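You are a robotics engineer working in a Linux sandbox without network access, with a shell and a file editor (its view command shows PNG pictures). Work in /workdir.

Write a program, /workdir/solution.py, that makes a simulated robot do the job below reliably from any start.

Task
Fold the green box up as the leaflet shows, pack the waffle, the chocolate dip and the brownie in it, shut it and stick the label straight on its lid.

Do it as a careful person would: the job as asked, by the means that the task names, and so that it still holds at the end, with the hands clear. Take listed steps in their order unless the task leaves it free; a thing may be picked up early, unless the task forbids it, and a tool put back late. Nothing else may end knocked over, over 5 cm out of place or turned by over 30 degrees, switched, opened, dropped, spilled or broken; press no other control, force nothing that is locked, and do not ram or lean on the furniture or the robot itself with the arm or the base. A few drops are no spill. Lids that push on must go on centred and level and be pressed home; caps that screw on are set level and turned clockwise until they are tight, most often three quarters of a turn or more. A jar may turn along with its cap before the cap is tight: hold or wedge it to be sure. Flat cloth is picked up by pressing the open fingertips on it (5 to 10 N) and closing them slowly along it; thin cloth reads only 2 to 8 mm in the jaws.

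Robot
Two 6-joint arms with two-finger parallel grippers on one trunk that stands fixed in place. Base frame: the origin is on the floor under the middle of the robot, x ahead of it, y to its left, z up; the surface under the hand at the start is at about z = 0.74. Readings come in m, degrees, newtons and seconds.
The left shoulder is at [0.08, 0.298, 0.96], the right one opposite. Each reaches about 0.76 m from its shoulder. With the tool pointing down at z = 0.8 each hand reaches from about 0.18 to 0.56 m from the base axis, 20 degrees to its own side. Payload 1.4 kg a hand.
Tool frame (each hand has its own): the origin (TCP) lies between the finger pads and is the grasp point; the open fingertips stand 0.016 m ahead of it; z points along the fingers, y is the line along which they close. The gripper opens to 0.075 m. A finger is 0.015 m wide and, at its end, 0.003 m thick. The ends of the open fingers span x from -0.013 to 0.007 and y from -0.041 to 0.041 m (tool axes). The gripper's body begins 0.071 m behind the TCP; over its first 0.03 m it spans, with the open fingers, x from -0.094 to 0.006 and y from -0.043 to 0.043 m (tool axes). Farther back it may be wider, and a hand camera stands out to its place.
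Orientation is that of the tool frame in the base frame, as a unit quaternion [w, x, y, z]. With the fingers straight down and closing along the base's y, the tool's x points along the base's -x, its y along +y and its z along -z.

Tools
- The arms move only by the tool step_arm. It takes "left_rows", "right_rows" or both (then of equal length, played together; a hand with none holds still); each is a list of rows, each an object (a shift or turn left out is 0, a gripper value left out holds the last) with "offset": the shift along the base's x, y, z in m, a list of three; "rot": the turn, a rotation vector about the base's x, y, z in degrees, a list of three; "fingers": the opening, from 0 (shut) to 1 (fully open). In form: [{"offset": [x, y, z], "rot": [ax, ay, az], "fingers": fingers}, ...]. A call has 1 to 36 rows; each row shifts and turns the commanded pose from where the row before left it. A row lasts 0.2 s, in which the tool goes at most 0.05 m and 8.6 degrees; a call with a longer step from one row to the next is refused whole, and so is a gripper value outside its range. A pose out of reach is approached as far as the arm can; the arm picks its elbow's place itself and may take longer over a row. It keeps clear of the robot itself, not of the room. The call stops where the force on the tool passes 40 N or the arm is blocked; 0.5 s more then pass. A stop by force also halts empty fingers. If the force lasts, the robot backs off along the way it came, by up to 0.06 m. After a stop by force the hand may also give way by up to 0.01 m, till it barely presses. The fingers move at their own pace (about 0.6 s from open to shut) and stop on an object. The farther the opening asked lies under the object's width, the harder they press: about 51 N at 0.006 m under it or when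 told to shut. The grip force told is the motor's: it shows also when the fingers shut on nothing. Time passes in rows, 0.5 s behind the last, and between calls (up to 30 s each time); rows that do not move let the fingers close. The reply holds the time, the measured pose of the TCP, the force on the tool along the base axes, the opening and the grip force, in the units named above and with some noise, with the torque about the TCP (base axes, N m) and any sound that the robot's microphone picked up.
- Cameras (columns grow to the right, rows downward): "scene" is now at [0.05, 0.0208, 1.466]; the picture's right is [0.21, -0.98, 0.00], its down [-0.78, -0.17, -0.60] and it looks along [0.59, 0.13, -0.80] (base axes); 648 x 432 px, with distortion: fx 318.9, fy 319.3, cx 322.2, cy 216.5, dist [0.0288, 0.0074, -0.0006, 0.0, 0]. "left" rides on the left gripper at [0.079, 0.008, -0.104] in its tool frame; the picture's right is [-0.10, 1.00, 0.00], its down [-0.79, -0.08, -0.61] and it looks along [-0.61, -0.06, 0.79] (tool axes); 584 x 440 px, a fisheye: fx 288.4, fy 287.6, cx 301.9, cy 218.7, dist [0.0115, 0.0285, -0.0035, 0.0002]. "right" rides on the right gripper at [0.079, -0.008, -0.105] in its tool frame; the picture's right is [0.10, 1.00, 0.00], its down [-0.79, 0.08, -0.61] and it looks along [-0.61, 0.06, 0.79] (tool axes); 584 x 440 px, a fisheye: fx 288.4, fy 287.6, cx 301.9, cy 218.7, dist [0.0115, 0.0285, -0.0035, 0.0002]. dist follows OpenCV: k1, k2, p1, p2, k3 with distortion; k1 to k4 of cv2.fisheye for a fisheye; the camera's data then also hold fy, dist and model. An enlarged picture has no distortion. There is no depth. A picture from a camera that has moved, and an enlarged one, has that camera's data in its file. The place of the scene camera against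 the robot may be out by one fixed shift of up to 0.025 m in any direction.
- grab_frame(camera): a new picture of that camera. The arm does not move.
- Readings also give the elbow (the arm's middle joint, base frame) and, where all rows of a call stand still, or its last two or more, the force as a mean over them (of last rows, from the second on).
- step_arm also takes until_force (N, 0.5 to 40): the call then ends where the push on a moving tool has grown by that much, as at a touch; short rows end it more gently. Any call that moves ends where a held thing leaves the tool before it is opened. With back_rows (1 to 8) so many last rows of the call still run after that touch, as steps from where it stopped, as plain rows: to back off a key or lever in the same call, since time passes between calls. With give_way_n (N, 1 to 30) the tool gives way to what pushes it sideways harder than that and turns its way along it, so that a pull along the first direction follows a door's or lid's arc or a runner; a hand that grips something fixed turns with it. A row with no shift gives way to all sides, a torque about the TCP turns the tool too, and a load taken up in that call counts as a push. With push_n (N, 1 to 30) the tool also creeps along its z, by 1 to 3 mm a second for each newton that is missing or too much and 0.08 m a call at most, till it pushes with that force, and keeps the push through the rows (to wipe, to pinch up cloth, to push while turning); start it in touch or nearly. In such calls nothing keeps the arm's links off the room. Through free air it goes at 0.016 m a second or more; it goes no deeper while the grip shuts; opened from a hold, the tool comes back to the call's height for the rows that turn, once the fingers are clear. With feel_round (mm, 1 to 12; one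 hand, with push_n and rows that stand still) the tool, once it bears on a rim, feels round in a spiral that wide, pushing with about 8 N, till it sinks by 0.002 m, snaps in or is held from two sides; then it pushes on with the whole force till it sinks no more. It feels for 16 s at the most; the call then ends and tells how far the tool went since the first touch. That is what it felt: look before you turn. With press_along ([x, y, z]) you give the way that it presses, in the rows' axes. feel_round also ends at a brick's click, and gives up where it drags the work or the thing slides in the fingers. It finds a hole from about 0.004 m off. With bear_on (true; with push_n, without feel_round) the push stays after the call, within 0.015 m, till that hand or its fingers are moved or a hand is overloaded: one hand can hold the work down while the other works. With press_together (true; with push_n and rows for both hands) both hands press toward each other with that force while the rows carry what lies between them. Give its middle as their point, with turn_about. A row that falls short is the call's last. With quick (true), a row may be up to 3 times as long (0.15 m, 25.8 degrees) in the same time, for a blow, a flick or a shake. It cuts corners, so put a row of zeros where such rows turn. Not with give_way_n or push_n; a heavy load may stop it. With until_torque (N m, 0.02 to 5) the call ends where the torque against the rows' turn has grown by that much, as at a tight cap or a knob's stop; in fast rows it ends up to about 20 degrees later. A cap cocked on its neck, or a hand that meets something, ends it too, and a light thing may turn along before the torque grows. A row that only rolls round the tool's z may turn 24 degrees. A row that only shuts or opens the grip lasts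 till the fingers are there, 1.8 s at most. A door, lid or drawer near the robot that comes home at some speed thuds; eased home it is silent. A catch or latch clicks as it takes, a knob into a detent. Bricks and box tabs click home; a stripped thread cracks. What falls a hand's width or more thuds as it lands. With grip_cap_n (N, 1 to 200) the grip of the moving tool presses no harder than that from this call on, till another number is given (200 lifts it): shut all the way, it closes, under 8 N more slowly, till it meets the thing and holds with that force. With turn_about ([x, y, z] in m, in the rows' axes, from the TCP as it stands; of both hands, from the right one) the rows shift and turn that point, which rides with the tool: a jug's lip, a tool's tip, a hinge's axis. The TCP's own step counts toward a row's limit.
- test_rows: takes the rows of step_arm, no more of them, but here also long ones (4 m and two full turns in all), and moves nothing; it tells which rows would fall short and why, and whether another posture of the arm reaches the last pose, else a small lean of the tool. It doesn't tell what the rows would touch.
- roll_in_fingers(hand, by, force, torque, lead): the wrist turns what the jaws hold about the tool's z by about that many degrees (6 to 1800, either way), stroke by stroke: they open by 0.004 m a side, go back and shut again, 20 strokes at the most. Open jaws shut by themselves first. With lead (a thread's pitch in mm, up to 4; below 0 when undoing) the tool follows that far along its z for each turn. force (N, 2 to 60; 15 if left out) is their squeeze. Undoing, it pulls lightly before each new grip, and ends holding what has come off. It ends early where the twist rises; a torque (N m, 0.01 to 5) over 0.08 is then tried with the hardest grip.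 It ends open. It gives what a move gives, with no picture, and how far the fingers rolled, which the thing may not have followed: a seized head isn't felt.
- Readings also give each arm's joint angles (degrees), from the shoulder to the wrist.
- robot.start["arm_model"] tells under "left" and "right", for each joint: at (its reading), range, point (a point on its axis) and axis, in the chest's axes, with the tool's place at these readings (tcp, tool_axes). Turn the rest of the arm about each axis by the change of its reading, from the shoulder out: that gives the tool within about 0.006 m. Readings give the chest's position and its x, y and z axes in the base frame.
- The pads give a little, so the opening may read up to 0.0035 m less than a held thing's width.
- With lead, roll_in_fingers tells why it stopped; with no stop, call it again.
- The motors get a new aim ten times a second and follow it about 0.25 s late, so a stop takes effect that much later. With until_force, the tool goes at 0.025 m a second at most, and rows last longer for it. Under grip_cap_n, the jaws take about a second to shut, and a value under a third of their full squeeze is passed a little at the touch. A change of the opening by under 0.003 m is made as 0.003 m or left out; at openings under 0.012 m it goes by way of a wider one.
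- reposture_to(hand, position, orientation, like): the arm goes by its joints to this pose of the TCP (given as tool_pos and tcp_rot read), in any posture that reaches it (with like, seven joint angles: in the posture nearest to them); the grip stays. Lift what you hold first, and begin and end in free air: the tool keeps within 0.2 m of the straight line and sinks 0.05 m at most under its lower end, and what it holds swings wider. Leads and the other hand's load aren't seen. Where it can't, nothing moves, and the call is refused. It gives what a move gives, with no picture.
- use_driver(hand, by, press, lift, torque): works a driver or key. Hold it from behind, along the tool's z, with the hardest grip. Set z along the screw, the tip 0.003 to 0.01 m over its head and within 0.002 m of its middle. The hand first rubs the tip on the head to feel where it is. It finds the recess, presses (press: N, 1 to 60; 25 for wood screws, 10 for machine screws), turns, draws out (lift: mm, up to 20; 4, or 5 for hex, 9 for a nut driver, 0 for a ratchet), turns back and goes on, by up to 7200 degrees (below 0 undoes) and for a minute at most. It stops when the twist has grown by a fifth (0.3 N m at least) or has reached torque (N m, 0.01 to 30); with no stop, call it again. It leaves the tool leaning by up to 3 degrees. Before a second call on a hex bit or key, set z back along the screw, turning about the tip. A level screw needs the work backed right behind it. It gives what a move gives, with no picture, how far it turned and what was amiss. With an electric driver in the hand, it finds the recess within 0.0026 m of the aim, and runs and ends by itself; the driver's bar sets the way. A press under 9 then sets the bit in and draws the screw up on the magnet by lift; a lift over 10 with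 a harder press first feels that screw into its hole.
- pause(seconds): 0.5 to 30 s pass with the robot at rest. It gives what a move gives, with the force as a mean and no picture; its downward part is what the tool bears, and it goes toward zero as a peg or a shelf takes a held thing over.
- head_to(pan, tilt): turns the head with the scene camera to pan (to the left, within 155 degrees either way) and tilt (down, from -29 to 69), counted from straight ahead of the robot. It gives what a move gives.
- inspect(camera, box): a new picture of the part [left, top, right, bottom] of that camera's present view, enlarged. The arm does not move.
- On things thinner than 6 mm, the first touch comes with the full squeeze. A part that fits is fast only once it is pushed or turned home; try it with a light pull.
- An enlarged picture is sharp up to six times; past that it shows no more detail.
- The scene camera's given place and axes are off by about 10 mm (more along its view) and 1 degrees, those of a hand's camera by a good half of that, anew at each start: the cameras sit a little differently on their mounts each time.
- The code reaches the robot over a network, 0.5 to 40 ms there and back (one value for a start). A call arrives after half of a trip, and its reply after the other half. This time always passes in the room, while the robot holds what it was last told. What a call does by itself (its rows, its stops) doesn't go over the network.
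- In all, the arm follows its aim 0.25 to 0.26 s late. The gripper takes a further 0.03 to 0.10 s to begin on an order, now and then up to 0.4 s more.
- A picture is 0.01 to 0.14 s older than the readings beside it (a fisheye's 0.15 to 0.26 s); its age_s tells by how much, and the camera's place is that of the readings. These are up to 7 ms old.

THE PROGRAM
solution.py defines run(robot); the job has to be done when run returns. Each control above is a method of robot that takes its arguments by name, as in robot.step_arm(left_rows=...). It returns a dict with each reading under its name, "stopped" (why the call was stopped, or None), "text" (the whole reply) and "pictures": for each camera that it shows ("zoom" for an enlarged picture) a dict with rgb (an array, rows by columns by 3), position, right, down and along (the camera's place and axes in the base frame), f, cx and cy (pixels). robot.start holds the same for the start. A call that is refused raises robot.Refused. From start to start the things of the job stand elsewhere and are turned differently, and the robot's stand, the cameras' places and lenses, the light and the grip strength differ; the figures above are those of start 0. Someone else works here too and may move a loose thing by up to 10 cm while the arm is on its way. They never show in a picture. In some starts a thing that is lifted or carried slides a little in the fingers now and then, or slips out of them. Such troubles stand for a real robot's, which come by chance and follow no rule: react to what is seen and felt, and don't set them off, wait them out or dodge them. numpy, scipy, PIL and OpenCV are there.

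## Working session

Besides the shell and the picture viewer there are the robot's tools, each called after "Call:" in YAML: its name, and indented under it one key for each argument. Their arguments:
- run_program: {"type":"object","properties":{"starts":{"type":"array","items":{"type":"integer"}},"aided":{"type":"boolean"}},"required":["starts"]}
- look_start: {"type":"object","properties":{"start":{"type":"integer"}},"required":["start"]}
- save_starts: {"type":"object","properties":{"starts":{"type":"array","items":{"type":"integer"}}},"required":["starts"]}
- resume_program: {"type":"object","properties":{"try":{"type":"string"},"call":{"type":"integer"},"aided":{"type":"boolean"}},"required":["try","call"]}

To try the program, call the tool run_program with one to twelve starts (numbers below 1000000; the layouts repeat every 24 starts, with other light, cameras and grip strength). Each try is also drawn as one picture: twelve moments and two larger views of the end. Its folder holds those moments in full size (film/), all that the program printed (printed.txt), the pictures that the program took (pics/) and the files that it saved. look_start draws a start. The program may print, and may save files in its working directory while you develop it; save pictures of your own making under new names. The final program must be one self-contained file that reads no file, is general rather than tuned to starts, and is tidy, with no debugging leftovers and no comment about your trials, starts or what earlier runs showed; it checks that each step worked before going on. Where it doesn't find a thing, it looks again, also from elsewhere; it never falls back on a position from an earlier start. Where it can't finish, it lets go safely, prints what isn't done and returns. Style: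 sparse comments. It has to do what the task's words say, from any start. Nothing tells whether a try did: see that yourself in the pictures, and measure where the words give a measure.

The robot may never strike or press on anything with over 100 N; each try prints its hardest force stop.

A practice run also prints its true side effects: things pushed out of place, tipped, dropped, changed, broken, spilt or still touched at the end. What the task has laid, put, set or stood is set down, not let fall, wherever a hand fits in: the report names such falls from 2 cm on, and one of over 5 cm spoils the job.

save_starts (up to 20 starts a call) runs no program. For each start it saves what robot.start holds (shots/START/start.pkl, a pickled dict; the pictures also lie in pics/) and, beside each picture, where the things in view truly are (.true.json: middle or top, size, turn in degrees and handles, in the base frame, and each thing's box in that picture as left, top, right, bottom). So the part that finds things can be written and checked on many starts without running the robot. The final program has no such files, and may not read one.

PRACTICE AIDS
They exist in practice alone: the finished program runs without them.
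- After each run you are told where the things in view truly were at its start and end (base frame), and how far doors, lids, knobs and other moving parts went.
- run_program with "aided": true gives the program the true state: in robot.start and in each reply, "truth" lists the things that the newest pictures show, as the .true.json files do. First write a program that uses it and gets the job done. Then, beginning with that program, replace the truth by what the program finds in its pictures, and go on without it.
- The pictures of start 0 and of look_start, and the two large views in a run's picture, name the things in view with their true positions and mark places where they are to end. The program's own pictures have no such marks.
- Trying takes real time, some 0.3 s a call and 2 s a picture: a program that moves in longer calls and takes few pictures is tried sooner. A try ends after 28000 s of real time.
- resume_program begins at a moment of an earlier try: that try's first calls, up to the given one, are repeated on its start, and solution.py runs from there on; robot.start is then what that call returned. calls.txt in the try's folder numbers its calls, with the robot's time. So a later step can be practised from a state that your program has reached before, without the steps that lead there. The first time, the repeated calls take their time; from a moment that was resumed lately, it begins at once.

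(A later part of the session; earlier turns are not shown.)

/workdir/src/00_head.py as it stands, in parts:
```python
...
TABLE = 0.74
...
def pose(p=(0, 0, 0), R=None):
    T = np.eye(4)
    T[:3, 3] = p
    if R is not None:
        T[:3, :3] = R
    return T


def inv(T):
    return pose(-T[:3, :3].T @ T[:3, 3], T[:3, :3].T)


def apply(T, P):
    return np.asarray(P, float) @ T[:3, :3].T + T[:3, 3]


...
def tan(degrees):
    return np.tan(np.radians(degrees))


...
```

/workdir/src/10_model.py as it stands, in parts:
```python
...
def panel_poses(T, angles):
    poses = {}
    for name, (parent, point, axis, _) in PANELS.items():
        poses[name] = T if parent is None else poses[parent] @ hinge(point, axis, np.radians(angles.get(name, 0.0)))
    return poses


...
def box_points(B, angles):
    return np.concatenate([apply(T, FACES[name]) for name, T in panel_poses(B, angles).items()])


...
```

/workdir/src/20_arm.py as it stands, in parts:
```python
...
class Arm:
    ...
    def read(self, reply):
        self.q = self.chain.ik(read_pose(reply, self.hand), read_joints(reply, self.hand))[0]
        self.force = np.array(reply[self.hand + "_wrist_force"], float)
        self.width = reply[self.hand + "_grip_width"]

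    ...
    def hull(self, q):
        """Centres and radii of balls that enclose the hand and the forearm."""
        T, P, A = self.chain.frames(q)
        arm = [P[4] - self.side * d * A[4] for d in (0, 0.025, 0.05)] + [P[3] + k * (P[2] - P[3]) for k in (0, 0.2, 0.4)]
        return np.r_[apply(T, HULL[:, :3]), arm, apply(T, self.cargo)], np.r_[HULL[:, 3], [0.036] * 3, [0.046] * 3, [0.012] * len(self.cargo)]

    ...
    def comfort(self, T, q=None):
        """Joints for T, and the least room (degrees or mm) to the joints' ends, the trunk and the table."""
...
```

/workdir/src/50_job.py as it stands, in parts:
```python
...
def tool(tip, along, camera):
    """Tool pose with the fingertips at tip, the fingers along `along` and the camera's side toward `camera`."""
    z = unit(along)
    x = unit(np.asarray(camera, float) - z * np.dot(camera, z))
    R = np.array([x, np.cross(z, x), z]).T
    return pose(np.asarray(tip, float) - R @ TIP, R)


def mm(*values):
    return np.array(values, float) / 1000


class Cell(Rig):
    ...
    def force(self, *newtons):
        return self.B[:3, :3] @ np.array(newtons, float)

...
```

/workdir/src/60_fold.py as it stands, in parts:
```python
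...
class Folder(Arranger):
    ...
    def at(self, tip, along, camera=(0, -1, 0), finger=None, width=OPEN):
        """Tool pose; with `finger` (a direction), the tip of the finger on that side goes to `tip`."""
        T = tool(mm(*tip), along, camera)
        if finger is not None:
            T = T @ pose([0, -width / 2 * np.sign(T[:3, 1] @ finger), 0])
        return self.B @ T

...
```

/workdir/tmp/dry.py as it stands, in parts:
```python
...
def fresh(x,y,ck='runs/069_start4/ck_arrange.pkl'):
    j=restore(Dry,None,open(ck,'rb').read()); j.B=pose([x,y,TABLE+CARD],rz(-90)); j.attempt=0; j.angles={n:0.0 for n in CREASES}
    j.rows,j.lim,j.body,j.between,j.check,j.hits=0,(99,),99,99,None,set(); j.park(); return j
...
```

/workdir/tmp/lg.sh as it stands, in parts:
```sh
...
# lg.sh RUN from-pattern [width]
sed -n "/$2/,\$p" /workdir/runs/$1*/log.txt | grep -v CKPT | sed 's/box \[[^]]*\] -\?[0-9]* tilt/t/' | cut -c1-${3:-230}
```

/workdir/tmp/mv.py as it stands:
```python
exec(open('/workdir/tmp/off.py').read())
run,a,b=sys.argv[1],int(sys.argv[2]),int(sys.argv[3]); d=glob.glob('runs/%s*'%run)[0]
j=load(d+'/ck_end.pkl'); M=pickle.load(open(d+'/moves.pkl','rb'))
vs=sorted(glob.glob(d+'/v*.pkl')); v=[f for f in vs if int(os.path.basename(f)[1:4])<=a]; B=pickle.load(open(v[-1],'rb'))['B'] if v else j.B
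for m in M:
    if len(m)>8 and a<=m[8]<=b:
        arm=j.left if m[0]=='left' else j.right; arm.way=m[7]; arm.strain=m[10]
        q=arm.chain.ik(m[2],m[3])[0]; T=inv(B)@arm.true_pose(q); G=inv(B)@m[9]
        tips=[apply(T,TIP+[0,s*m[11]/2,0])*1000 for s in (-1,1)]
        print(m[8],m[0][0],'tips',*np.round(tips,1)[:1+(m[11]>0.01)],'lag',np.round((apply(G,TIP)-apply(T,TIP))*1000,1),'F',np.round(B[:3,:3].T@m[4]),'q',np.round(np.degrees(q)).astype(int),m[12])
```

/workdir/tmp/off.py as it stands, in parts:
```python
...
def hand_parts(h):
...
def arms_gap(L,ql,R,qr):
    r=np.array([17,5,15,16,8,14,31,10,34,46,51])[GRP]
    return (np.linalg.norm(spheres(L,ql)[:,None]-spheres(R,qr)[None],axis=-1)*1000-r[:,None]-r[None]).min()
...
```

```bash
cd /workdir; python3 tmp/mv.py 079_start3 276 312 | cut -c1-170; python3 tmp/t20.py 079_start3 298
```

```text
276 r tips [118.3 103.8  64.9] [ 73.9 103.8  61. ] lag [1.5 3.6 3.7] F [ 1. -1.  1.] q [ 31  62  46  60 104  30] 
277 r tips [117.5 104.4  64.4] [ 73.2 104.5  60.4] lag [2.2 3.  4.2] F [ 2. -4.  0.] q [ 31  62  46  60 104  30] 
278 r tips [117.9 107.6  67.7] [ 73.6 108.   64.1] lag [ 1.8 -0.4  0.7] F [ 1. -0. -2.] q [ 30  62  45  61 104  30] 
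279 r tips [120.  106.7  37.1] [ 75.7 107.2  33.3] lag [-0.2  0.4  1.4] F [-1.  0.  2.] q [ 30  63  50  55 104  30] 
280 r tips [100.3 106.4  28.8] lag [-1.5  1.   8. ] F [-0. -1.  3.] q [ 30  64  50  54 104  30] beR=95
281 l tips [-16.5   8.3  -1. ] lag [-1.9  6.9  1. ] F [ 2.  2. 28.] q [ 28  36 125 -16  83  32] 
282 l tips [-18.8   9.5  -1.3] lag [0.5 5.7 1.3] F [-2. -4. 30.] q [ 27  36 125 -16  83  31] B=7
282 r tips [ 99.2 101.4  34.1] lag [-0.4  0.4  8.7] F [-3.  8. -4.] q [ 32  55  68  40 107  31] B=7
283 l tips [-18.5   9.4  -1.4] lag [0.1 5.8 1.4] F [-4. -4. 30.] q [ 28  36 124 -14  83  31] B=21
283 r tips [99.2 91.1 42.8] lag [-0.3 -0.8  8.4] F [-2.  9. -4.] q [ 36  43  92  15 116  32] B=21
284 l tips [-15.2  11.6   9.4] lag [-3.1  3.6 -9.4] F [-0. -1.  1.] q [ 28  34 124 -14  83  32] beR=94 oR=30 oL=30
284 r tips [102.1  79.   47.7] lag [-3.2 -1.1  7. ] F [ 0. -0.  2.] q [ 36  41  96  17 117  36] beR=94 oR=30 oL=30
285 r tips [105.3  71.6  42.6] lag [ 0.3 -0.5 -0.2] F [ 0. -0.  1.] q [ 36  41  96  16 117  36] 
286 r tips [111.5  71.1  43.1] [97.2 72.2 42.1] lag [-0.  -0.4 -0.2] F [ 1. -1.  0.] q [ 36  41  96  16 117  35] B=4
287 r tips [99.6 37.  93.6] [85.2 37.8 92.8] lag [ 5.7 -2.3 -3.4] F [-2.  3.  1.] q [ 40  31 100  23 118  38] 
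288 l tips [-20.3   6.6   2.8] lag [0.4 0.4 0.8] F [-0. -2.  3.] q [ 28  34 124 -14  83  32] 
289 l tips [-64.2 -44.3  97.6] lag [ 2.  -4.   3.7] F [ 1.  2. -0.] q [ 24   6 135   3  82  29] 
290 l tips [-427.7 -186.   219. ] lag [ 6.   1.2 13. ] F [ 2. -2. -1.] q [-41   6  99  75  91 -19] 
292 r tips [103.9  30.7  89.7] [89.5 31.3 88.6] lag [0.5 1.4 0.5] F [-2.  1.  0.] q [ 40  31 100  24 117  36] 
293 r tips [115.7  29.2  88.7] [79.3 30.6 85.9] lag [-0.3  2.5  2.4] F [-2.  2.  0.] q [ 40  31 101  23 117  36] 
294 r tips [105.4  -7.2 143.1] [ 69.   -6.1 140.5] lag [ 3.5 -3.   3.4] F [-0.  0. -1.] q [ 45  22 100  34 119  41] 
295 r tips [ 538.  -173.9  226.8] [ 504.6 -159.3  226.8] lag [-2.6 -1.2  5.3] F [-1. -2. -2.] q [-41   6  98  78  91 -16] 
297 l tips [-22.3   0.4   2.5] lag [4.5 4.  4.5] F [-2. -2.  6.] q [ 28  33 125 -15  84  29] 
298 l tips [-20.    5.2   1.8] lag [ 2.2 -0.8 -1.8] F [-1. -2.  8.] q [ 28  34 126 -17  84  29] 
299 l tips [-20.2   3.6  -2.6] lag [2.4 0.8 2.6] F [-4. -5. 28.] q [ 28  35 126 -17  83  29] 
301 l tips [-18.9   6.    2.4] lag [ 1.2 -1.5 -2.4] F [-0. -0.  2.] q [ 28  34 125 -17  83  29] 
302 l tips [-20.4   3.2  16.2] lag [2.7 1.2 3.8] F [-1.  0. -1.] q [ 28  31 126 -14  82  29] 
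303 l tips [-18.1   5.9   2.4] lag [5.4 6.3 4.6] F [-1. -2.  5.] q [ 28  34 123 -14  83  29] 
304 l tips [-14.9   9.7   1.7] lag [ 2.2  2.5 -1.7] F [-3. -2. 10.] q [ 28  35 123 -16  82  29] 
305 l tips [-13.9   8.3  -1.8] lag [1.3 3.9 1.8] F [-5. -4. 28.] q [ 28  36 123 -14  82  29] 
307 l tips [-14.5  11.3   2.6] lag [ 1.8  0.9 -2.6] F [-2. -3.  2.] q [ 28  35 123 -15  82  29] 
308 l tips [-14.5   9.9  11.3] lag [1.8 2.3 8.7] F [-0. -0. -2.] q [ 28  33 122 -12  82  29] 
309 l tips [-13.4  13.6   2.6] lag [6.4 4.9 4.4] F [-1. -2.  6.] q [ 29  36 121 -12  84  29] 
310 l tips [-10.7  17.7   1.9] lag [ 3.7  0.8 -1.9] F [-2. -3.  9.] q [ 29  36 121 -14  83  29] 
311 l tips [-9.6 16.4 -2.4] lag [2.6 2.1 2.4] F [-4. -5. 28.] q [ 29  37 121 -13  83  29] 
[] arms 519.4994787084382
left f-/table 0, f+/table -1, body/front 14, body/fearL 7
right 
```

```bash
cd /workdir; for s in 6 9 13 16 19; do echo "== $s"; sed -n '/== lock_sides/,/== turn_for/p' runs/079_start$s/log.txt | grep " roll box\| shut box\|down [0-9]\|palm\|trying" | python3 -c "
import sys,re
n=0
for l in sys.stdin:
    m=re.search(r'([lr]) tip (\[[^]]*\]) err (\[[^]]*\]) F (\[[^]]*\]) w(\d+)',l)
    if not m: print(l[:100].strip()); continue
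    c=m[1].upper(); g=lambda k:(re.search(r' %s%s=(-?\d+)'%(k,c),l) or [0,'-'])[1]
    t=l.split(' box')[0]
    if 'palm' in t and n: n=0 if False else n
    f=lambda s:','.join('%.0f'%float(x) for x in s.strip('[]').split())
    print(t,c,g('o'),g('t'),g('i'),'w',g('w'),'|',f(m[2]),'e',f(m[3]),'F',f(m[4]),m[5])
" | awk '/palm/{p=$0;next}{if(p){print p;p=""};print}END{if(p)print p}' | head -28; done
```

```text
== 6
[318] roll L 70 42 8 w - | -134,15,92 e 0,-3,-4 F -1,3,-1 61
[319] roll L 88 50 10 w - | -90,13,72 e 6,-5,-4 F 0,-1,2 62
[320] roll L 90 49 10 w -2 | -87,12,71 e -0,-6,1 F -11,-3,9 49
[321] roll L 90 64 14 w -2 | -88,13,65 e 2,-5,3 F -7,0,11 37
[322] roll L 90 99 28 w -2 | -84,12,45 e 3,-6,0 F -6,0,8 35
[323] roll L 90 99 51 w - | -83,12,12 e 6,-6,-8 F -2,-3,3 48
[326] shut L 90 68 112 w - | -97,14,15 e -8,-4,-5 F -6,-2,3 14
[329] down 0 L 90 69 111 w - | -98,14,15 e 2,-4,-7 F 2,2,12 9
[332] palm 2 L 90 87 93 w - | -99,17,10 e 1,-13,-0 F 1,-10,31 9
[341] roll R 74 35 4 w - | 132,19,103 e -3,1,6 F 3,-2,1 62
[342] roll R 90 44 7 w - | 90,14,81 e -6,-4,5 F -1,0,4 62
[343] roll R 90 46 8 w - | 85,18,79 e -2,-0,9 F 11,-3,6 48
[344] roll R 90 60 10 w - | 84,20,72 e -6,2,10 F 8,-1,10 37
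[345] roll R 90 99 13 w - | 79,19,53 e -8,1,8 F 8,-1,6 37
[346] roll R 90 99 38 w - | 75,22,31 e -14,4,11 F 7,-2,5 50
[350] shut R 90 70 111 w - | 94,20,26 e 6,2,5 F 4,-2,7 15
[353] down 0 R 90 78 103 w - | 94,16,24 e -6,-2,2 F -4,0,17 9
[359] palm 2 R 90 80 100 w - | 95,19,14 e -5,-11,4 F -0,-6,30 9
== 9
[278] roll L 71 33 10 w -1 | -134,12,100 e 1,-6,3 F -2,1,0 62
[279] roll L 82 48 17 w -3 | -95,11,77 e 1,-7,0 F -2,-2,3 62
[280] roll L 90 41 16 w -5 | -87,11,76 e 0,-7,6 F -7,-1,6 48
[281] roll L 90 49 21 w -4 | -88,11,71 e 2,-7,9 F -7,1,9 36
[282] roll L 90 63 54 w -2 | -83,13,54 e 4,-5,10 F -6,-3,8 37
[283] roll L 90 63 84 w - | -82,12,22 e 6,-6,1 F -3,-3,4 50
[286] shut L 90 63 117 w - | -99,13,23 e -11,-5,2 F -5,-3,5 14
[289] down 0 L 90 61 119 w - | -99,13,20 e 1,-5,-2 F 3,1,12 9
[294] palm 0 L 90 69 111 w - | -101,11,10 e -1,-19,-0 F -1,-5,36 10
[303] roll L 90 42 73 w -2 | -80,7,75 e 4,-11,-1 F -2,-0,-2 70
[304] roll L 90 39 71 w -3 | -84,5,68 e 3,-13,-2 F -6,-1,5 48
[305] roll L 90 40 87 w -3 | -87,-3,50 e 3,-21,-12 F -3,4,2 36
[306] roll L 90 45 98 w - | -82,-8,32 e 5,-26,-12 F -5,-2,2 37
[307] roll L 90 47 102 w - | -84,-4,8 e 4,-22,-12 F -3,-4,2 48
[310] shut L 90 58 121 w - | -98,1,10 e -10,-17,-10 F -4,-2,4 14
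[313] down 0 L 90 60 119 w - | -98,3,12 e 2,-15,-10 F 3,3,10 10
[317] palm 0 L 90 68 112 w - | -99,8,10 e 1,-22,0 F -1,-7,30 10
[326] roll L 90 50 90 w -3 | -80,6,75 e 4,-12,-2 F -1,2,-3 70
[327] roll L 90 39 72 w -3 | -84,4,68 e 3,-14,-2 F -7,-1,5 49
[328] roll L 90 40 87 w -3 | -88,-4,50 e 2,-22,-12 F -5,4,4 34
[329] roll L 90 45 100 w - | -82,-7,31 e 4,-25,-14 F -3,-1,4 37
[330] roll L 90 46 100 w - | -82,-3,9 e 6,-21,-11 F -3,-5,1 50
[333] shut L 90 58 121 w - | -98,3,11 e -10,-15,-9 F -5,-3,4 14
[336] down 0 L 90 60 119 w - | -98,4,13 e 2,-14,-9 F 4,2,9 10
[340] palm 0 L 90 68 112 w - | -100,8,10 e 0,-22,0 F -0,-7,32 10
[349] roll L 90 51 93 w -3 | -80,8,76 e 4,-10,-0 F -2,0,-2 70
[350] roll L 90 39 73 w -3 | -84,6,70 e 2,-12,-0 F -7,-2,8 49
[351] roll L 90 40 82 w -3 | -88,-1,52 e 3,-19,-10 F -5,3,2 36
== 13
[359] roll L 71 40 8 w - | -130,13,98 e 5,-5,1 F -2,-1,2 62
[360] roll L 90 46 10 w - | -86,8,75 e 9,-10,-1 F -1,-2,2 62
[361] roll L 90 48 11 w -1 | -87,7,71 e 0,-11,1 F -12,-3,10 48
[362] roll L 90 66 19 w -2 | -88,9,62 e 2,-9,1 F -7,2,7 36
[363] roll L 90 66 75 w -2 | -84,7,37 e 3,-11,-8 F -5,-1,6 36
[364] roll L 89 63 85 w - | -84,9,15 e 5,-9,-6 F -4,-4,2 51
[367] shut L 90 62 118 w - | -98,10,16 e -9,-8,-4 F -5,-1,6 15
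[370] down 0 L 90 61 119 w - | -97,12,17 e 3,-6,-5 F 1,1,14 9
[374] palm 0 L 90 64 116 w - | -99,17,13 e 1,-13,3 F -1,-7,34 9
[383] roll L 90 36 70 w -1 | -82,8,73 e 2,-10,-3 F -6,-2,-2 70
[384] roll L 90 36 70 w -3 | -86,6,63 e 1,-12,-7 F -9,-3,7 48
[385] roll L 90 45 88 w -2 | -86,-6,45 e 4,-24,-17 F -3,3,1 36
[386] roll L 90 50 98 w - | -80,-12,27 e 7,-30,-18 F -4,-2,3 36
[387] roll L 90 47 101 w - | -82,0,8 e 7,-18,-12 F -4,-3,-0 50
[390] shut L 90 59 121 w - | -97,5,10 e -8,-13,-10 F -5,-1,4 15
[393] down 0 L 90 61 119 w - | -96,5,12 e 4,-13,-10 F 2,4,9 10
[397] palm 2 L 90 90 90 w - | -99,12,9 e 1,-18,-1 F -0,-6,33 10
[406] roll R 75 30 10 w 1 | 131,21,96 e -4,3,-0 F 2,-3,1 62
[407] roll R 90 42 15 w - | 89,17,72 e -7,-1,-4 F 2,-3,2 62
[408] roll R 90 44 16 w - | 85,17,72 e -2,-1,2 F 11,-3,7 48
[409] roll R 90 64 18 w - | 87,19,64 e -3,1,2 F 6,2,7 36
[410] roll R 90 99 35 w - | 82,17,38 e -4,-1,-7 F 6,-1,5 37
[411] roll R 90 99 49 w - | 82,20,16 e -6,2,-4 F 5,-3,3 50
[414] shut R 90 69 111 w - | 98,21,17 e 10,3,-4 F 6,-3,7 16
[417] down 2 R 90 80 101 w - | 98,17,16 e -2,-1,-6 F -2,-0,16 9
[422] palm 2 R 90 81 99 w - | 100,21,10 e 0,-9,-0 F 1,-6,36 9
== 16
[314] roll L 72 34 7 w - | -136,20,100 e -1,2,3 F -1,2,1 61
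[315] roll L 90 41 10 w - | -93,16,77 e 3,-2,1 F -1,-4,2 61
[316] roll L 90 44 11 w - | -88,13,74 e -1,-5,4 F -9,-2,7 48
[317] roll L 90 63 13 w -2 | -90,14,66 e 1,-4,4 F -6,2,6 37
[318] roll L 90 67 63 w -2 | -85,15,45 e 2,-3,0 F -5,-2,6 36
[319] roll L 89 65 82 w - | -85,15,17 e 4,-3,-3 F -2,-3,1 50
[322] shut L 90 65 114 w - | -100,16,18 e -11,-2,-2 F -5,-2,6 15
[325] down 0 L 90 63 117 w - | -99,16,20 e 1,-2,-2 F 2,2,13 9
[329] palm 2 L 90 85 96 w - | -101,17,10 e -1,-13,-0 F 1,-6,30 9
[338] roll R 63 48 8 w 1 | 136,18,98 e 1,-0,2 F 2,-3,1 62
[339] roll R 81 57 10 w 1 | 92,13,76 e -3,-5,-0 F 1,1,3 63
[340] roll R 90 48 8 w - | 85,13,74 e -2,-5,4 F 9,-2,5 48
[341] roll R 90 66 11 w - | 85,14,66 e -5,-4,4 F 5,-0,5 37
[342] roll R 90 99 25 w - | 81,13,46 e -6,-5,1 F 7,-3,7 35
[343] roll R 90 99 47 w - | 79,16,20 e -10,-2,-1 F 4,-4,3 47
[346] shut R 90 69 111 w - | 93,19,19 e 4,1,-1 F 3,-1,6 14
[350] down 0 R 90 77 103 w - | 94,14,20 e -6,-4,-2 F -2,-0,13 9
[355] palm 2 R 90 84 96 w - | 95,23,13 e -5,-7,3 F 1,-7,31 9
== 19
[314] roll L 69 41 10 w - | -133,14,94 e 2,-4,-3 F -2,2,-1 62
[315] roll L 86 50 12 w - | -89,14,76 e 6,-4,-1 F -0,-2,1 62
[316] roll L 90 47 12 w -2 | -85,13,75 e 2,-5,5 F -11,-2,10 49
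[317] roll L 90 64 14 w -2 | -87,14,68 e 4,-4,6 F -7,0,9 37
[318] roll L 90 99 30 w - | -84,13,46 e 3,-5,1 F -5,2,7 35
[319] roll L 90 99 52 w - | -85,15,18 e 4,-3,-2 F -4,-4,4 48
[322] shut L 90 68 112 w - | -99,16,20 e -10,-2,-0 F -5,-1,5 15
[325] down 0 L 90 69 111 w - | -98,17,20 e 2,-1,-2 F 2,-1,17 9
[329] palm 0 L 90 79 102 w - | -99,24,16 e 1,-6,6 F -1,-7,32 9
[338] roll R 74 35 9 w 1 | 133,17,96 e -2,-1,-0 F 3,-2,1 62
[339] roll R 90 44 12 w 1 | 91,14,76 e -4,-4,-1 F -0,1,3 62
[340] roll R 90 47 13 w - | 86,19,74 e -1,1,4 F 14,-3,8 48
[341] roll R 90 63 16 w - | 86,20,68 e -4,2,6 F 10,-1,9 36
[342] roll R 90 99 29 w - | 82,19,44 e -5,1,-1 F 6,-1,6 37
[343] roll R 90 99 45 w - | 80,20,24 e -9,2,3 F 6,-3,5 50
[346] shut R 90 69 111 w - | 96,19,21 e 7,1,1 F 2,-1,8 16
[349] down 0 R 90 78 102 w - | 94,15,19 e -6,-3,-3 F -1,0,15 9
[354] palm 2 R 90 80 100 w - | 98,19,12 e -2,-11,2 F 2,-7,30 9
```

```bash
cd /workdir; for s in 0 6 9 13 16 19; do echo "== $s"; sed -n '/== lock_sides/,/== turn_for/p' runs/079_start$s/log.txt | grep " wall [0-9]\|look back" | python3 -c "
import sys,re
for l in sys.stdin:
    m=re.search(r'([lr]) tip (\[[^]]*\]) err (\[[^]]*\]) F (\[[^]]*\]) w(\d+)',l)
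    g=lambda k:(re.search(r' %s=(-?\d+)'%(k),l) or [0,'-'])[1]
    if not m: print(l[:40].strip(),'B',g('B'),'beR',g('beR'),'feR',g('feR')); continue
    f=lambda s:','.join('%.0f'%float(x) for x in s.strip('[]').split())
    print(l.split(' box')[0],re.search(r'\] (-\d+) tilt',l)[1],'B',g('B'),'ear',g('beR'),'|',f(m[2]),'e',f(m[3]),'F',f(m[4]),m[5])
" ; done; cat tmp/t7.py | cut -c1-220; cat tmp/dry.py | cut -c1-220
```

```text
== 0
[323] wall 8 0.65 -92 B 7 ear 95 | 97,101,47 e -1,-2,3 F -3,6,-0 2
[324] wall 10 0.65 -92 B 8 ear 95 | 97,100,48 e -1,-1,3 F -4,7,-1 2
[325] wall 34 0.65 -95 B 17 ear 94 | 95,79,55 e -2,1,0 F 0,14,9 3
[326] wall 46 0.66 -95 B 27 ear 94 | 95,65,56 e -2,-0,1 F 0,12,11 2
[327] wall 60 0.65 -95 B 33 ear 100 | 90,59,57 e -3,8,4 F 3,8,15 3
[328] wall 75 0.72 -95 B 58 ear 105 | 86,30,51 e -4,-7,4 F -1,3,21 3
[329] wall 88 0.69 -95 B 84 ear 106 | 86,5,34 e -2,-22,-5 F -1,-2,19 3
[330] wall 96 0.53 -95 B 92 ear 106 | 86,-0,26 e -2,-21,-6 F -3,-5,18 3
[336] look back [457.  87.] -94 F=92 B=9 B 92 beR 101 feR 88
== 6
[275] wall 8 0.65 -90 B 7 ear 94 | 93,104,48 e -5,1,4 F -4,7,-3 2
[276] wall 10 0.65 -90 B 9 ear 94 | 93,102,50 e -5,0,4 F -4,6,-2 2
[277] wall 34 0.65 -92 B 29 ear 94 | 90,71,60 e -8,-7,5 F -2,11,8 3
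[278] wall 46 0.58 -92 B 39 ear 93 | 90,56,60 e -7,-9,5 F -1,9,11 3
[279] wall 60 0.51 -92 B 43 ear 99 | 85,53,59 e -8,2,6 F 2,5,12 2
[280] wall 75 0.53 -92 B 47 ear 104 | 82,47,57 e -8,10,11 F -0,5,14 3
[281] wall 88 0.64 -92 B 51 ear 104 | 85,41,55 e -3,14,17 F -3,5,15 5
[282] wall 96 0.81 -92 B 53 ear 103 | 85,38,54 e -3,17,22 F -3,5,19 5
[288] look back [427. 114.] -96 F=92 B=5 B 57 beR 94 feR 90
[293] look back bearR [435. 115.] -97 F= B 26 beR 94 feR 90
[305] wall 32 0.65 -97 B 32 ear 93 | 92,77,56 e -6,-2,3 F -4,7,0 2
[306] wall 40 0.65 -97 B 40 ear 94 | 93,68,58 e -5,-3,3 F -4,5,0 2
[307] wall 60 0.65 -97 B 65 ear 100 | 84,36,52 e -10,-14,-0 F -0,4,13 3
[308] wall 75 0.54 -97 B 76 ear 106 | 81,26,45 e -9,-12,-1 F 1,1,12 3
[309] wall 88 0.45 -97 B 83 ear 108 | 83,21,40 e -4,-6,2 F -5,-0,13 2
[310] wall 96 0.43 -97 B 85 ear 108 | 83,20,39 e -5,-2,7 F -7,-2,12 3
[316] look back [434. 116.] -101 F=91 B= B 90 beR 95 feR 89
== 9
[263] wall 8 0.65 -96 B 8 ear 94 | 96,102,45 e -1,-1,1 F -3,5,-2 2
[264] wall 10 0.65 -96 B 10 ear 95 | 96,100,46 e -1,-1,1 F -3,6,-1 2
[265] wall 34 0.65 -100 B 18 ear 93 | 99,76,53 e 1,-2,-2 F -0,13,7 2
[266] wall 46 0.64 -100 B 24 ear 93 | 98,67,54 e 1,2,-2 F 1,12,9 2
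[267] wall 60 0.65 -100 B 30 ear 98 | 93,61,54 e -0,10,2 F 2,10,13 2
[268] wall 75 0.73 -100 B 60 ear 104 | 88,27,45 e -2,-11,-1 F 0,2,19 3
[269] wall 88 0.65 -100 B 83 ear 105 | 88,7,30 e 0,-20,-8 F -1,-1,14 3
[270] wall 96 0.49 -100 B 91 ear 105 | 88,2,22 e 1,-19,-10 F -4,-4,15 2
[276] look back [460.  40.] -96 F=92 B=9 B 92 beR 102 feR 87
== 13
[344] wall 8 0.65 -87 B 7 ear 94 | 96,102,36 e -2,-1,-8 F -2,7,-4 2
[345] wall 12 0.65 -87 B 11 ear 94 | 96,99,38 e -1,-1,-8 F -3,8,-5 2
[346] wall 34 0.65 -93 B 16 ear 93 | 101,74,44 e 3,-4,-11 F 1,15,4 3
[347] wall 46 0.64 -93 B 25 ear 93 | 101,62,45 e 3,-3,-10 F -1,13,6 3
[348] wall 60 0.62 -93 B 31 ear 98 | 96,59,48 e 2,8,-5 F 2,8,10 3
[349] wall 75 0.68 -93 B 47 ear 102 | 92,40,46 e 3,3,-1 F 1,5,15 3
[350] wall 88 0.70 -93 B 76 ear 104 | 91,14,31 e 3,-13,-7 F -3,0,17 3
[351] wall 96 0.58 -93 B 89 ear 103 | 90,6,21 e 3,-15,-11 F -3,-1,13 2
[357] look back [427.  53.] -89 F=92 B=8 B 87 beR 100 feR 87
== 16
[299] wall 8 0.65 -90 B 7 ear 94 | 97,102,47 e -1,-1,3 F -3,6,-2 2
[300] wall 14 0.65 -90 B 13 ear 94 | 96,96,50 e -1,-2,3 F -4,5,-1 2
[301] wall 34 0.65 -93 B 24 ear 93 | 97,74,59 e -0,-4,4 F -0,13,8 2
[302] wall 46 0.61 -93 B 34 ear 93 | 97,62,59 e -1,-4,4 F -1,10,11 2
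[303] wall 60 0.58 -93 B 39 ear 98 | 91,57,61 e -3,6,8 F 3,6,15 2
[304] wall 75 0.64 -93 B 60 ear 104 | 86,31,52 e -3,-6,6 F 0,0,20 3
[305] wall 88 0.62 -93 B 86 ear 106 | 84,8,34 e -3,-20,-5 F -2,-0,15 3
[306] wall 96 0.48 -93 B 87 ear 105 | 85,7,32 e -2,-15,-0 F -4,-3,15 2
[312] look back [428.  66.] -92 F=92 B=8 B 88 beR 97 feR 87
== 19
[271] wall 8 0.65 -92 B 7 ear 95 | 97,100,37 e -1,-1,-5 F -4,8,-3 2
[272] wall 22 0.65 -92 B 21 ear 95 | 97,89,46 e -1,-2,-5 F -3,7,-3 2
[273] wall 34 0.65 -96 B 24 ear 94 | 97,75,48 e -1,-3,-6 F -1,14,4 3
[274] wall 46 0.64 -96 B 29 ear 94 | 98,64,48 e 1,-1,-7 F -1,13,7 3
[275] wall 60 0.64 -96 B 35 ear 98 | 93,60,50 e -0,9,-3 F 2,9,10 3
[276] wall 75 0.70 -96 B 53 ear 104 | 89,40,47 e -0,2,1 F 2,6,16 3
[277] wall 88 0.72 -96 B 63 ear 104 | 91,26,42 e 3,-0,3 F -3,4,16 3
[278] wall 96 0.74 -96 B 65 ear 102 | 94,26,41 e 6,4,9 F -1,2,18 4
[284] look back [418.  43.] -96 F=92 B=6 B 66 beR 96 feR 91
[289] look back bearR [414.  51.] -100 F B 25 beR 96 feR 91
[302] wall 33 0.65 -100 B 33 ear 95 | 96,75,51 e -2,-1,-2 F -4,7,-1 2
[303] wall 53 0.65 -100 B 52 ear 98 | 93,56,53 e -2,-2,-1 F -2,6,1 2
[304] wall 75 0.65 -100 B 79 ear 107 | 85,28,42 e -5,-10,-5 F 2,2,15 3
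[305] wall 88 0.56 -100 B 85 ear 109 | 85,22,36 e -2,-5,-2 F -3,1,13 3
[306] wall 96 0.52 -100 B 86 ear 109 | 86,22,36 e -2,1,3 F -4,0,13 3
[312] look back [415.  51.] -102 F=90 B= B 89 beR 98 feR 91
exec(open('/workdir/tmp/dry.py').read())
for y in (.045,.11):
    j=fresh(.422,y); L,R=j.arms; j.angles.update(bearL=92,bearR=96,fearL=91,fearR=91,front=88,outerL=33,outerR=33,topL=20,topR=20); j.warn=8
    j.do('hold',L,check=('x',))
    j.do('raise_back_wall',R,back=90,check=('bearR',)); j.go({L: L.goal @ pose([0, 0, -0.12])}); j.do('park',[L],check=('x',)); j.hwarn=4; j.do('roll_side',L)
    j.do('release',R,.017,.07); j.do('park',[R],check=('x',)); j.do('roll_side',R); j.do('release',R); j.do('park',[R])
    j.angles.update(outerR=52,topR=36,innerR=71); j.do('roll_side',R)
exec(open('/workdir/tmp/off.py').read())
def note(*a): pass
OWN=[n for n in PANELS for _ in FACES[n]]
class Dry(Job):
    hull=(99,)
    def trace(j,*a): pass
    def mark(j,*a): pass
    def look(j,*a): pass
    def trace_route(j,arm,n,spare,rooms):
        if n or spare<0: print('     route',arm.hand,'via',n,'spare %.0f'%(spare*1000),'least %.0f'%(rooms.min()*1000))
    def send(j,commands,**o):
        for arm,c in commands.items():
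            arm.told=c[-1][0]; arm.q=arm.aim.copy()
            if c[-1][1] is not None: arm.fingers=c[-1][1]; arm.width=c[-1][1]*OPEN
        j.rows+=len(c); return True
    def settle(j,*a,**k): pass
    def play(j,paths,fingers=None,loads={},**o):
        n=max(map(len,paths.values())); qs={a:a.aim for a in j.arms}; tree=cKDTree(box_points(j.B,j.angles))
        for k in range(n):
            for a,p in paths.items():
                T=p[min(k,len(p)-1)]; q,c=a.comfort(T,qs[a]); qs[a]=q
                lim=np.degrees(np.minimum(q-a.chain.low,a.chain.high-q)); _,miss=a.solve(T,q)
                if lim.min()<j.lim[0]: j.lim=(round(lim.min()),a.hand[0],int(lim.argmin()+1),round(miss*1000,1))
                j.body=min(j.body,round(body_gap(a,q)))
                if k%2==0:
                    c_,r_=a.hull(q); d_,i_=tree.query(c_); d_=(d_-r_)*1000; d_[10:18]=99; d_=d_[:24]
                    if d_.min()<getattr(j,'hwarn',-99): print('     hull',round(d_.min()),int(d_.argmin()),OWN[i_[d_.argmin()]],'row',j.rows,k,np.round(apply(inv(j.B)@T,TIP)*1000))
                    if d_.min()<j.hull[0]: j.hull=(round(d_.min()),a.hand[0],int(d_.argmin()),OWN[i_[d_.argmin()]])
                if j.check and k%2==0:
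                    for w in clearance(T,a.width/2,j.B,j.angles,3,j.check).split(', '):
                        if w: j.hits.add(a.hand[0]+':'+w.split(' ')[0])
            g=round(arms_gap(j.left,qs[j.left],j.right,qs[j.right])); j.between=min(j.between,g)
            if g<getattr(j,'warn',-99): print('     gap',g,'row',j.rows,k,n,[np.round(apply(inv(j.B)@p[min(k,len(p)-1)],TIP)*1000) for p in paths.values()],which(j,qs))
        return Rig.play(j,paths,fingers,loads,**o)
    def do(j,name,*args,check=None,**after):
        j.rows,j.lim,j.body,j.between,j.check,j.hits=0,(99,),99,99,check,set()
        j.hull=(99,)
        try: getattr(j,name)(*args); e=''
        except Trouble as t: e=str(t)
        print('  %-20s rows %3d lim %s body %d arms %d hull %s %s %s'%(name,j.rows,j.lim,j.body,j.between,j.hull,e,' '.join(sorted(j.hits)))); j.angles.update(after)
def fresh(x,y,ck='runs/069_start4/ck_arrange.pkl'):
    j=restore(Dry,None,open(ck,'rb').read()); j.B=pose([x,y,TABLE+CARD],rz(-90)); j.attempt=0; j.angles={n:0.0 for n in CREASES}
    j.rows,j.lim,j.body,j.between,j.check,j.hits=0,(99,),99,99,None,set(); j.park(); return j
ERECT=dict(front=90,back=90,**{k+s:v for s in 'LR' for k,v in dict(fear=90,bear=90,outer=90,top=80,inner=100).items()})
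def fold(j):
    L,R=j.arms
    j.do('hold',R); j.do('crease_back_ear',L,bearL=92); j.do('park',[L]); j.do('lift_front_ear',L,fearL=12); j.do('park',[L])
    j.do('lift_front_wall',L,front=24,fearL=29); j.do('park',[L]); j.do('flatten_front_ear',L,front=17,fearL=10); j.do('park',[L])
    j.do('overbend_front_wall',L,front=84,fearL=-37,fearR=-37); j.do('park',[L]); j.do('crease_front_ear',L,fearL=91,front=81); j.do('park',[L])
    j.do('lift_side',L,outerL=33,topL=17); j.do('park',[L]); j.do('let_go',R); j.do('park',[R]); j.do('hold',L)
    j.do('crease_back_ear',R,bearR=92); j.do('park',[R]); j.do('crease_front_ear',R,fearR=91,front=66); j.do('park',[R]); j.do('lift_side',R,outerR=33,topR=17); j.do('park',[R])
    j.do('right_front_wall',R,front=86); j.do('park',[R]); j.do('raise_back_wall',R,back=89); j.go({L: L.goal @ pose([0, 0, -0.12])}); j.do('park',[L],check=('x',)); j.do('roll_side',L)
    j.do('release',R,.017,.07); j.do('park',[R],check=('x',)); j.do('roll_side',R)
def lid(j):
    L,R=j.arms; j.angles.update(ERECT); X=('x',)
    j.do('hold_side',L); j.do('swing_wing',R,wingR=55); j.do('park',[R],check=X); j.do('squeeze_wing',R,wingR=88); j.do('park',[R],check=X); j.do('release',L); j.do('park',[L],check=X)
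    j.do('hold_side',R); j.do('swing_wing',L,wingL=55); j.do('park',[L],check=X); j.do('squeeze_wing',L,wingL=88); j.do('park',[L],check=X)
    j.do('swing_tuck',L,tuck=83); j.do('release',R); j.do('clasp_lid',R); j.do('park',[L],check=X); j.do('lower_lid',R,lid=90); j.do('park',[R],check=X); j.do('press_lid',R)

def which(j,qs):
    r=np.array([17,5,15,16,8,14,31,10,34,46,51])[GRP]
    D=np.linalg.norm(spheres(j.left,qs[j.left])[:,None]-spheres(j.right,qs[j.right])[None],axis=-1)*1000-r[:,None]-r[None]
    return np.unravel_index(D.argmin(),D.shape)
```

```bash
cd /workdir; grep -h "places" runs/07[89]*/log.txt | cut -c1-80; cat > tmp/t21.py <<'E'
exec(open('/workdir/tmp/dry.py').read())
import itertools
def setup(x,y):
    j=fresh(x,y); j.angles.update(bearL=94,bearR=96,fearL=91,fearR=91,front=88,outerL=33,outerR=33,topL=28,topR=28,innerL=5,innerR=5); return j
def pinch(j,arm,wall,lean):
    s=arm.side; name='bear'+'LR'[s>0]
    square, turned = (panel_poses(j.B, {"back": wall, name: w})[name] for w in (90, np.interp(wall, [45, 80], [94, 110])))
    T = tool(apply(square, mm(s * 144, 104, -0.8)), j.force(0, tan(lean), -1), j.force(0, -1, 0))
    return turned @ inv(square) @ T @ pose(mm(-1, 0, 8))
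cases=[]
for x,y in ((.422,.05),(.422,.12),(.44,.06),(.422,.2)):
    j=setup(x,y); L,R=j.arms
    for arm in j.arms:
        print(x,y,arm.hand,[(lean,int(np.degrees(arm.comfort(pinch(j,arm,0,lean))[0][2])),int(arm.comfort(pinch(j,arm,0,lean))[1])) for lean in (0,6,12,18,24)])
    qs=[L.comfort(pinch(j,L,w,39.5)) for w in (30,50,70,85,96)]; print('  L end',[int(c) for q,c in qs],np.round(np.degrees(qs[-1][0])))
    trees=[cKDTree(np.array([p for p in box_points(j.B,{**j.angles,'back':w}) if p[2]>TABLE+0.008])) for w in (92,)]
    cases.append((j,[q for q,c in qs],trees))
res=[]
for u,v,a,b in itertools.product((18,0,-15,-30,-45),(16,0,-12),(.43,.65,.85,1.05),(.2,.35,.5,.62,.75)):
    sc=[]
    for j,qs,trees in cases:
        L,R=j.arms; T=j.at((u,v,0),(-a,b,-1)); q,c=R.comfort(T)
        g=min(arms_gap(L,ql,R,q) for ql in qs); cen,rad=R.hull(q); h=min(((t.query(cen)[0]-rad)[[*range(10),*range(18,24)]]).min() for t in trees)*1000
        P=np.concatenate(list(hand_parts(0).values())); h2=trees[0].query(apply(T,P))[0].min()*1000
        sc.append((c,g,h,h2))
    m=np.min(sc,0); res.append((u,v,a,b,*np.round(m)))
for u in (18,0,-15,-30,-45):
    r=sorted([r for r in res if r[0]==u],key=lambda r:-min(r[4]+8,r[5]-8,r[6]+4,r[7]))[:4]
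    for x in r: print([float(k) for k in x])
E
python3 tmp/t21.py
```

```text
[42] places [422.  85.] [473.  30.] [438.  20.]
[42] places [430.  65.] [473.  30.] [438.  20.]
[42] places [422.  50.] [473.  30.] [438.  20.]
[42] places [422.  50.] [473.  30.] [438.  20.]
[42] places [422. 115.] [473.  31.] [438.  21.]
[42] places [422.  50.] [473.  30.] [438.  20.]
[42] places [422.  85.] [473.  30.] [438.  20.]
[42] places [430.  65.] [473.  30.] [438.  20.]
[42] places [422.  80.] [473.  30.] [438.  20.]
[42] places [422.  50.] [473.  30.] [438.  20.]
[42] places [422.  50.] [473.  30.] [438.  20.]
[42] places [422.  50.] [473.  30.] [438.  20.]
[42] places [422. 120.] [473.  32.] [438.  22.]
[42] places [422.  50.] [473.  30.] [438.  20.]
0.422 0.05 left [(0, 9, -20), (6, 41, 14), (12, 58, 31), (18, 71, 44), (24, 82, 55)]
0.422 0.05 right [(0, 5, -48), (6, 5, -31), (12, 16, -11), (18, 45, 18), (24, 60, 33)]
  L end [39, 35, 36, 34, 29] [ 31.  29. 121.   4. 118.  42.]
0.422 0.12 left [(0, 35, 8), (6, 55, 26), (12, 69, 39), (18, 80, 50), (24, 90, 59)]
0.422 0.12 right [(0, 5, -72), (6, 5, -56), (12, 5, -40), (18, 5, -25), (24, 23, -3)]
  L end [32, 27, 26, 24, 19] [ 21.  24. 130.  -5. 113.  32.]
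0.44 0.06 left [(0, 5, -31), (6, 22, -4), (12, 50, 23), (18, 65, 38), (24, 76, 49)]
0.44 0.06 right [(0, 5, -64), (6, 5, -46), (12, 5, -29), (18, 15, -11), (24, 47, 20)]
  L end [43, 38, 39, 36, 31] [ 28.  31. 118.   3. 117.  39.]
0.422 0.2 left [(0, 44, 16), (6, 61, 30), (12, 73, 42), (18, 84, 53), (24, 94, 55)]
0.422 0.2 right [(0, 5, -99), (6, 5, -84), (12, 5, -70), (18, 5, -57), (24, 5, -43)]
  L end [28, 23, 20, 17, 13] [  7.  22. 136. -13. 105.  19.]
[18.0, 16.0, 0.43, 0.75, 23.0, 18.0, 8.0, 9.0]
[18.0, 0.0, 0.43, 0.62, 33.0, 18.0, 5.0, 6.0]
[18.0, -12.0, 0.43, 0.5, 36.0, 18.0, 4.0, 4.0]
[18.0, 16.0, 0.43, 0.62, 33.0, 19.0, -4.0, 4.0]
[0.0, 16.0, 0.65, 0.75, 18.0, 15.0, 7.0, 8.0]
[0.0, 0.0, 0.65, 0.62, 21.0, 27.0, 5.0, 5.0]
[0.0, -12.0, 0.65, 0.5, 23.0, 33.0, 1.0, 3.0]
[0.0, 16.0, 0.85, 0.75, 9.0, 17.0, -4.0, 1.0]
[-15.0, 0.0, 0.85, 0.62, 11.0, 21.0, 4.0, 7.0]
[-15.0, 0.0, 0.65, 0.62, 21.0, 18.0, 5.0, 5.0]
[-15.0, -12.0, 0.65, 0.5, 23.0, 19.0, 2.0, 3.0]
[-15.0, -12.0, 0.85, 0.5, 13.0, 30.0, -1.0, 5.0]
[-30.0, 0.0, 1.05, 0.62, 3.0, 13.0, -0.0, 4.0]
[-30.0, -12.0, 0.85, 0.5, 13.0, 18.0, 0.0, 5.0]
[-30.0, 0.0, 0.85, 0.62, 11.0, 11.0, 5.0, 8.0]
[-30.0, 0.0, 1.05, 0.75, 1.0, 12.0, 3.0, 3.0]
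[-45.0, -12.0, 1.05, 0.5, 5.0, 9.0, -3.0, 8.0]
[-45.0, -12.0, 1.05, 0.62, 3.0, 9.0, -1.0, 2.0]
[-45.0, -12.0, 0.85, 0.5, 13.0, 8.0, 1.0, 5.0]
[-45.0, -12.0, 0.85, 0.62, 11.0, 9.0, -4.0, 2.0]
```

```bash
cd /workdir; for s in 6 13 16 19; do echo "== $s"; sed -n '/== stick_label/,$p' runs/079_start$s/log.txt | grep -v CKPT | sed 's/w\[[^]]*\],[^ ]* //; s/b\[[^]]*\],[^ ]* //; s/c\[[^]]*\],[^ ]* //' | cut -c1-170; done; grep -v "^ *$" runs/065*/solution.py | sed -n '/^def experiment/,/^CK=/p' | cut -c1-220 | head -40
```

```text
== 6
[717] == stick_label
[719] survey l[310, -199, 815],-95,t0
[719] label plan left (60, -75, 1)
[733] over l[458, -18, 874],-96,t63 l tip [  8.5  12.1 150.7] err [ 1.   0.1 -0. ] F [ 0. -0. -3.] w0
[734] laid l[436, -13, 830],-88,t21 l tip [  7.5 -29.1  83.8] err [ 0.  -3.6 -4.2] F [-1.  1.  2.] w0
[736] off l[405, -10, 826],-94,t14 l tip [  6.8 -61.7  90.1] err [-0.7 -3.7 -5.9] F [ 1.  2. -2.] w10
[739] survey l[394, -7, 809],-96,t4
[761] look [401.  22.] -105 F=89? B=91? lid=91? tuck=88? feL=90 beL=90? oL=89? tL=86 iL=94? wL=89? feR=90? beR=90? oR=90? tR=81? iR=98? wR=89?
[762] end box [0.409, 0.024, 0.741] -104 tilt 0 | feL=90 tL=86 
== 13
[733] == stick_label
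[735] survey l[440, -296, 815],-92,t0
[735] label plan left (42, -30, 1)
[751] over l[447, 0, 851],-94,t47 l tip [ 15.3  -8.7 136.4] err [ 0.3 -0.5 -0.7] F [ 0. -0. -2.] w0
[752] laid l[440, 3, 821],-93,t2 l tip [ 12.8 -28.8  85.8] err [-2.2 -0.6 -2.2] F [-0.  0.  2.] w0
[754] off l[406, -3, 823],-103,t22 l tip [ 14.  -59.6  93. ] err [-1.  -1.6 -3. ] F [ 2.  2. -3.] w9
[757] survey l[370, 2, 810],-116,t4
[779] look [366.  26.] -116 F=89? B=91? lid=91? tuck=88? feL=90 beL=90? oL=90 tL=86 iL=93 wL=89 feR=90? beR=90? oR=90? tR=82? iR=97? wR=90?
[780] end box [0.369, 0.024, 0.741] -116 tilt 0 | feL=90 oL=90 tL=86 iL=93 wL=89 
== 16
[656] == stick_label
[658] survey l[313, -264, 815],-103,t0
[658] label plan left (50, -75, 1)
[676] over l[313, -264, 815],-103,t0 l tip [  5.3  -3.1 137.3] err [-2.2 -3.4 -6.6] F [-1. -1. -2.] w0
[677] laid l[313, -264, 815],-103,t0 l tip [  2.6 -32.2  80.9] err [-4.9 -5.2 -7.1] F [-1.  1.  2.] w0
[679] off l[313, -264, 815],-103,t0 l tip [  3.6 -62.3  90. ] err [-3.9 -4.3 -6. ] F [ 1.  2. -3.] w10
[682] survey l[313, -264, 815],-103,t0
[704] look [432. -21.] -89 F=89? B=91? lid=91? tuck=89? feL=90? beL=90? oL=90? tL=79? iL=101? wL=89? feR=90 beR=90? oR=89? tR=86 iR=94? wR=89?
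[705] end box [0.427, -0.026, 0.741] -90 tilt 0 | feR=90 tR=86 
== 19
[655] == stick_label
[657] survey l[522, -446, 815],-98,t0
[657] label plan right (42, 15, -1)
[671] over l[450, 3, 859],-93,t47 r tip [ 22.8  -7.4 138.6] err [0.3 0.8 1.5] F [-2.  1. -2.] w0
[672] laid l[443, 1, 827],-94,t18 r tip [ 24.2 -25.7  89.1] err [1.7 2.5 1.1] F [0. 0. 1.] w0
[674] off l[411, 6, 827],-94,t23 r tip [ 21.4 -56.3  94.9] err [-1.1  1.7 -1.1] F [-3.  2. -1.] w9
[677] survey l[233, -474, 937],156,t75
[699] look [434.  21.] -93 F=89? B=91? lid=91? tuck=89? feL=90? beL=90? oL=89? tL=80 iL=99? wL=89? feR=90? beR=90? oR=90? tR=82? iR=98? wR=89?
[700] end  
def experiment(j):
    L,R=j.arms
    F=j.B@pose(mm(20,0,68)); C=mm([-30,-45,0],[30,-45,0],[-30,45,0],[30,45,0])
    P=lambda *p: pinch(F,40,45,1,p)
    j.go({R:[raised(R.goal,0.01),P(8,-12,80)]},tolerance=0.001); hz(j,R,'over',apply(F,C))
    for k,p in enumerate(((8,-12,56),(8,-19,44),(8,-26,27),(8,-31,12),(8,-32,7))):
        j.go({R:P(*p)},step=0.004,tolerance=0.001)
        if k in (2,4): hz(j,R,'down%d'%k,apply(F,np.r_[C,mm(p)]))
        else: j.hand_view(R); note(k,Dev.truth['label'],arm_line(j,[R]))
    ckpt(j,'laid')
    j.hand_view(R); note(Dev.truth.get('green box'))
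    press=lambda u,v,z=0: F@tool(mm(u,v,z),(0.7,0,-1),(0,-1,0))
    j.approach(L,press(0,12,7),0.0,clear=0.13); j.go({L:press(0,12)},step=0.003); j.bear({L:[0,0,-7]})
    hz(j,R,'press',apply(F,C))
    j.play({R:[P(8,-31,10)]*3},0.13,grip_cap_n=200); hz(j,R,'open',apply(F,C))
    j.go({R:P(8,-43,14)},step=0.003); hz(j,R,'back',apply(F,C))
    j.go({R:P(8,-65,25)},step=0.004); hz(j,R,'back2',apply(F,C))
    j.let_go(L,0.06); j.park(); snap(j,'end',[[-110,-70,0],[110,-70,0],[-110,70,80],[110,70,80]]); note(Dev.truth['label'],Dev.truth.get('green box'))
CK='eJytWHlcjNsbb7RJJLLTFW5U0iI36/WMQmlXlEKZaqZ3NM3ULG1EpEyai/RelBuyzC3iVnbiECFL1ERaRVFRjbTcZOn3zkzxQ3W7y/lj5nOec873PM95nuec7/OGK/x6aYSctNmmkMJwHYEim+XJ4uJ2AgUK24+Dr8Z1JFIFBovijQtGMHl+/iEGHl4sNtXAj8fg0ilsNiUEFwz0YFO9WEwO
```

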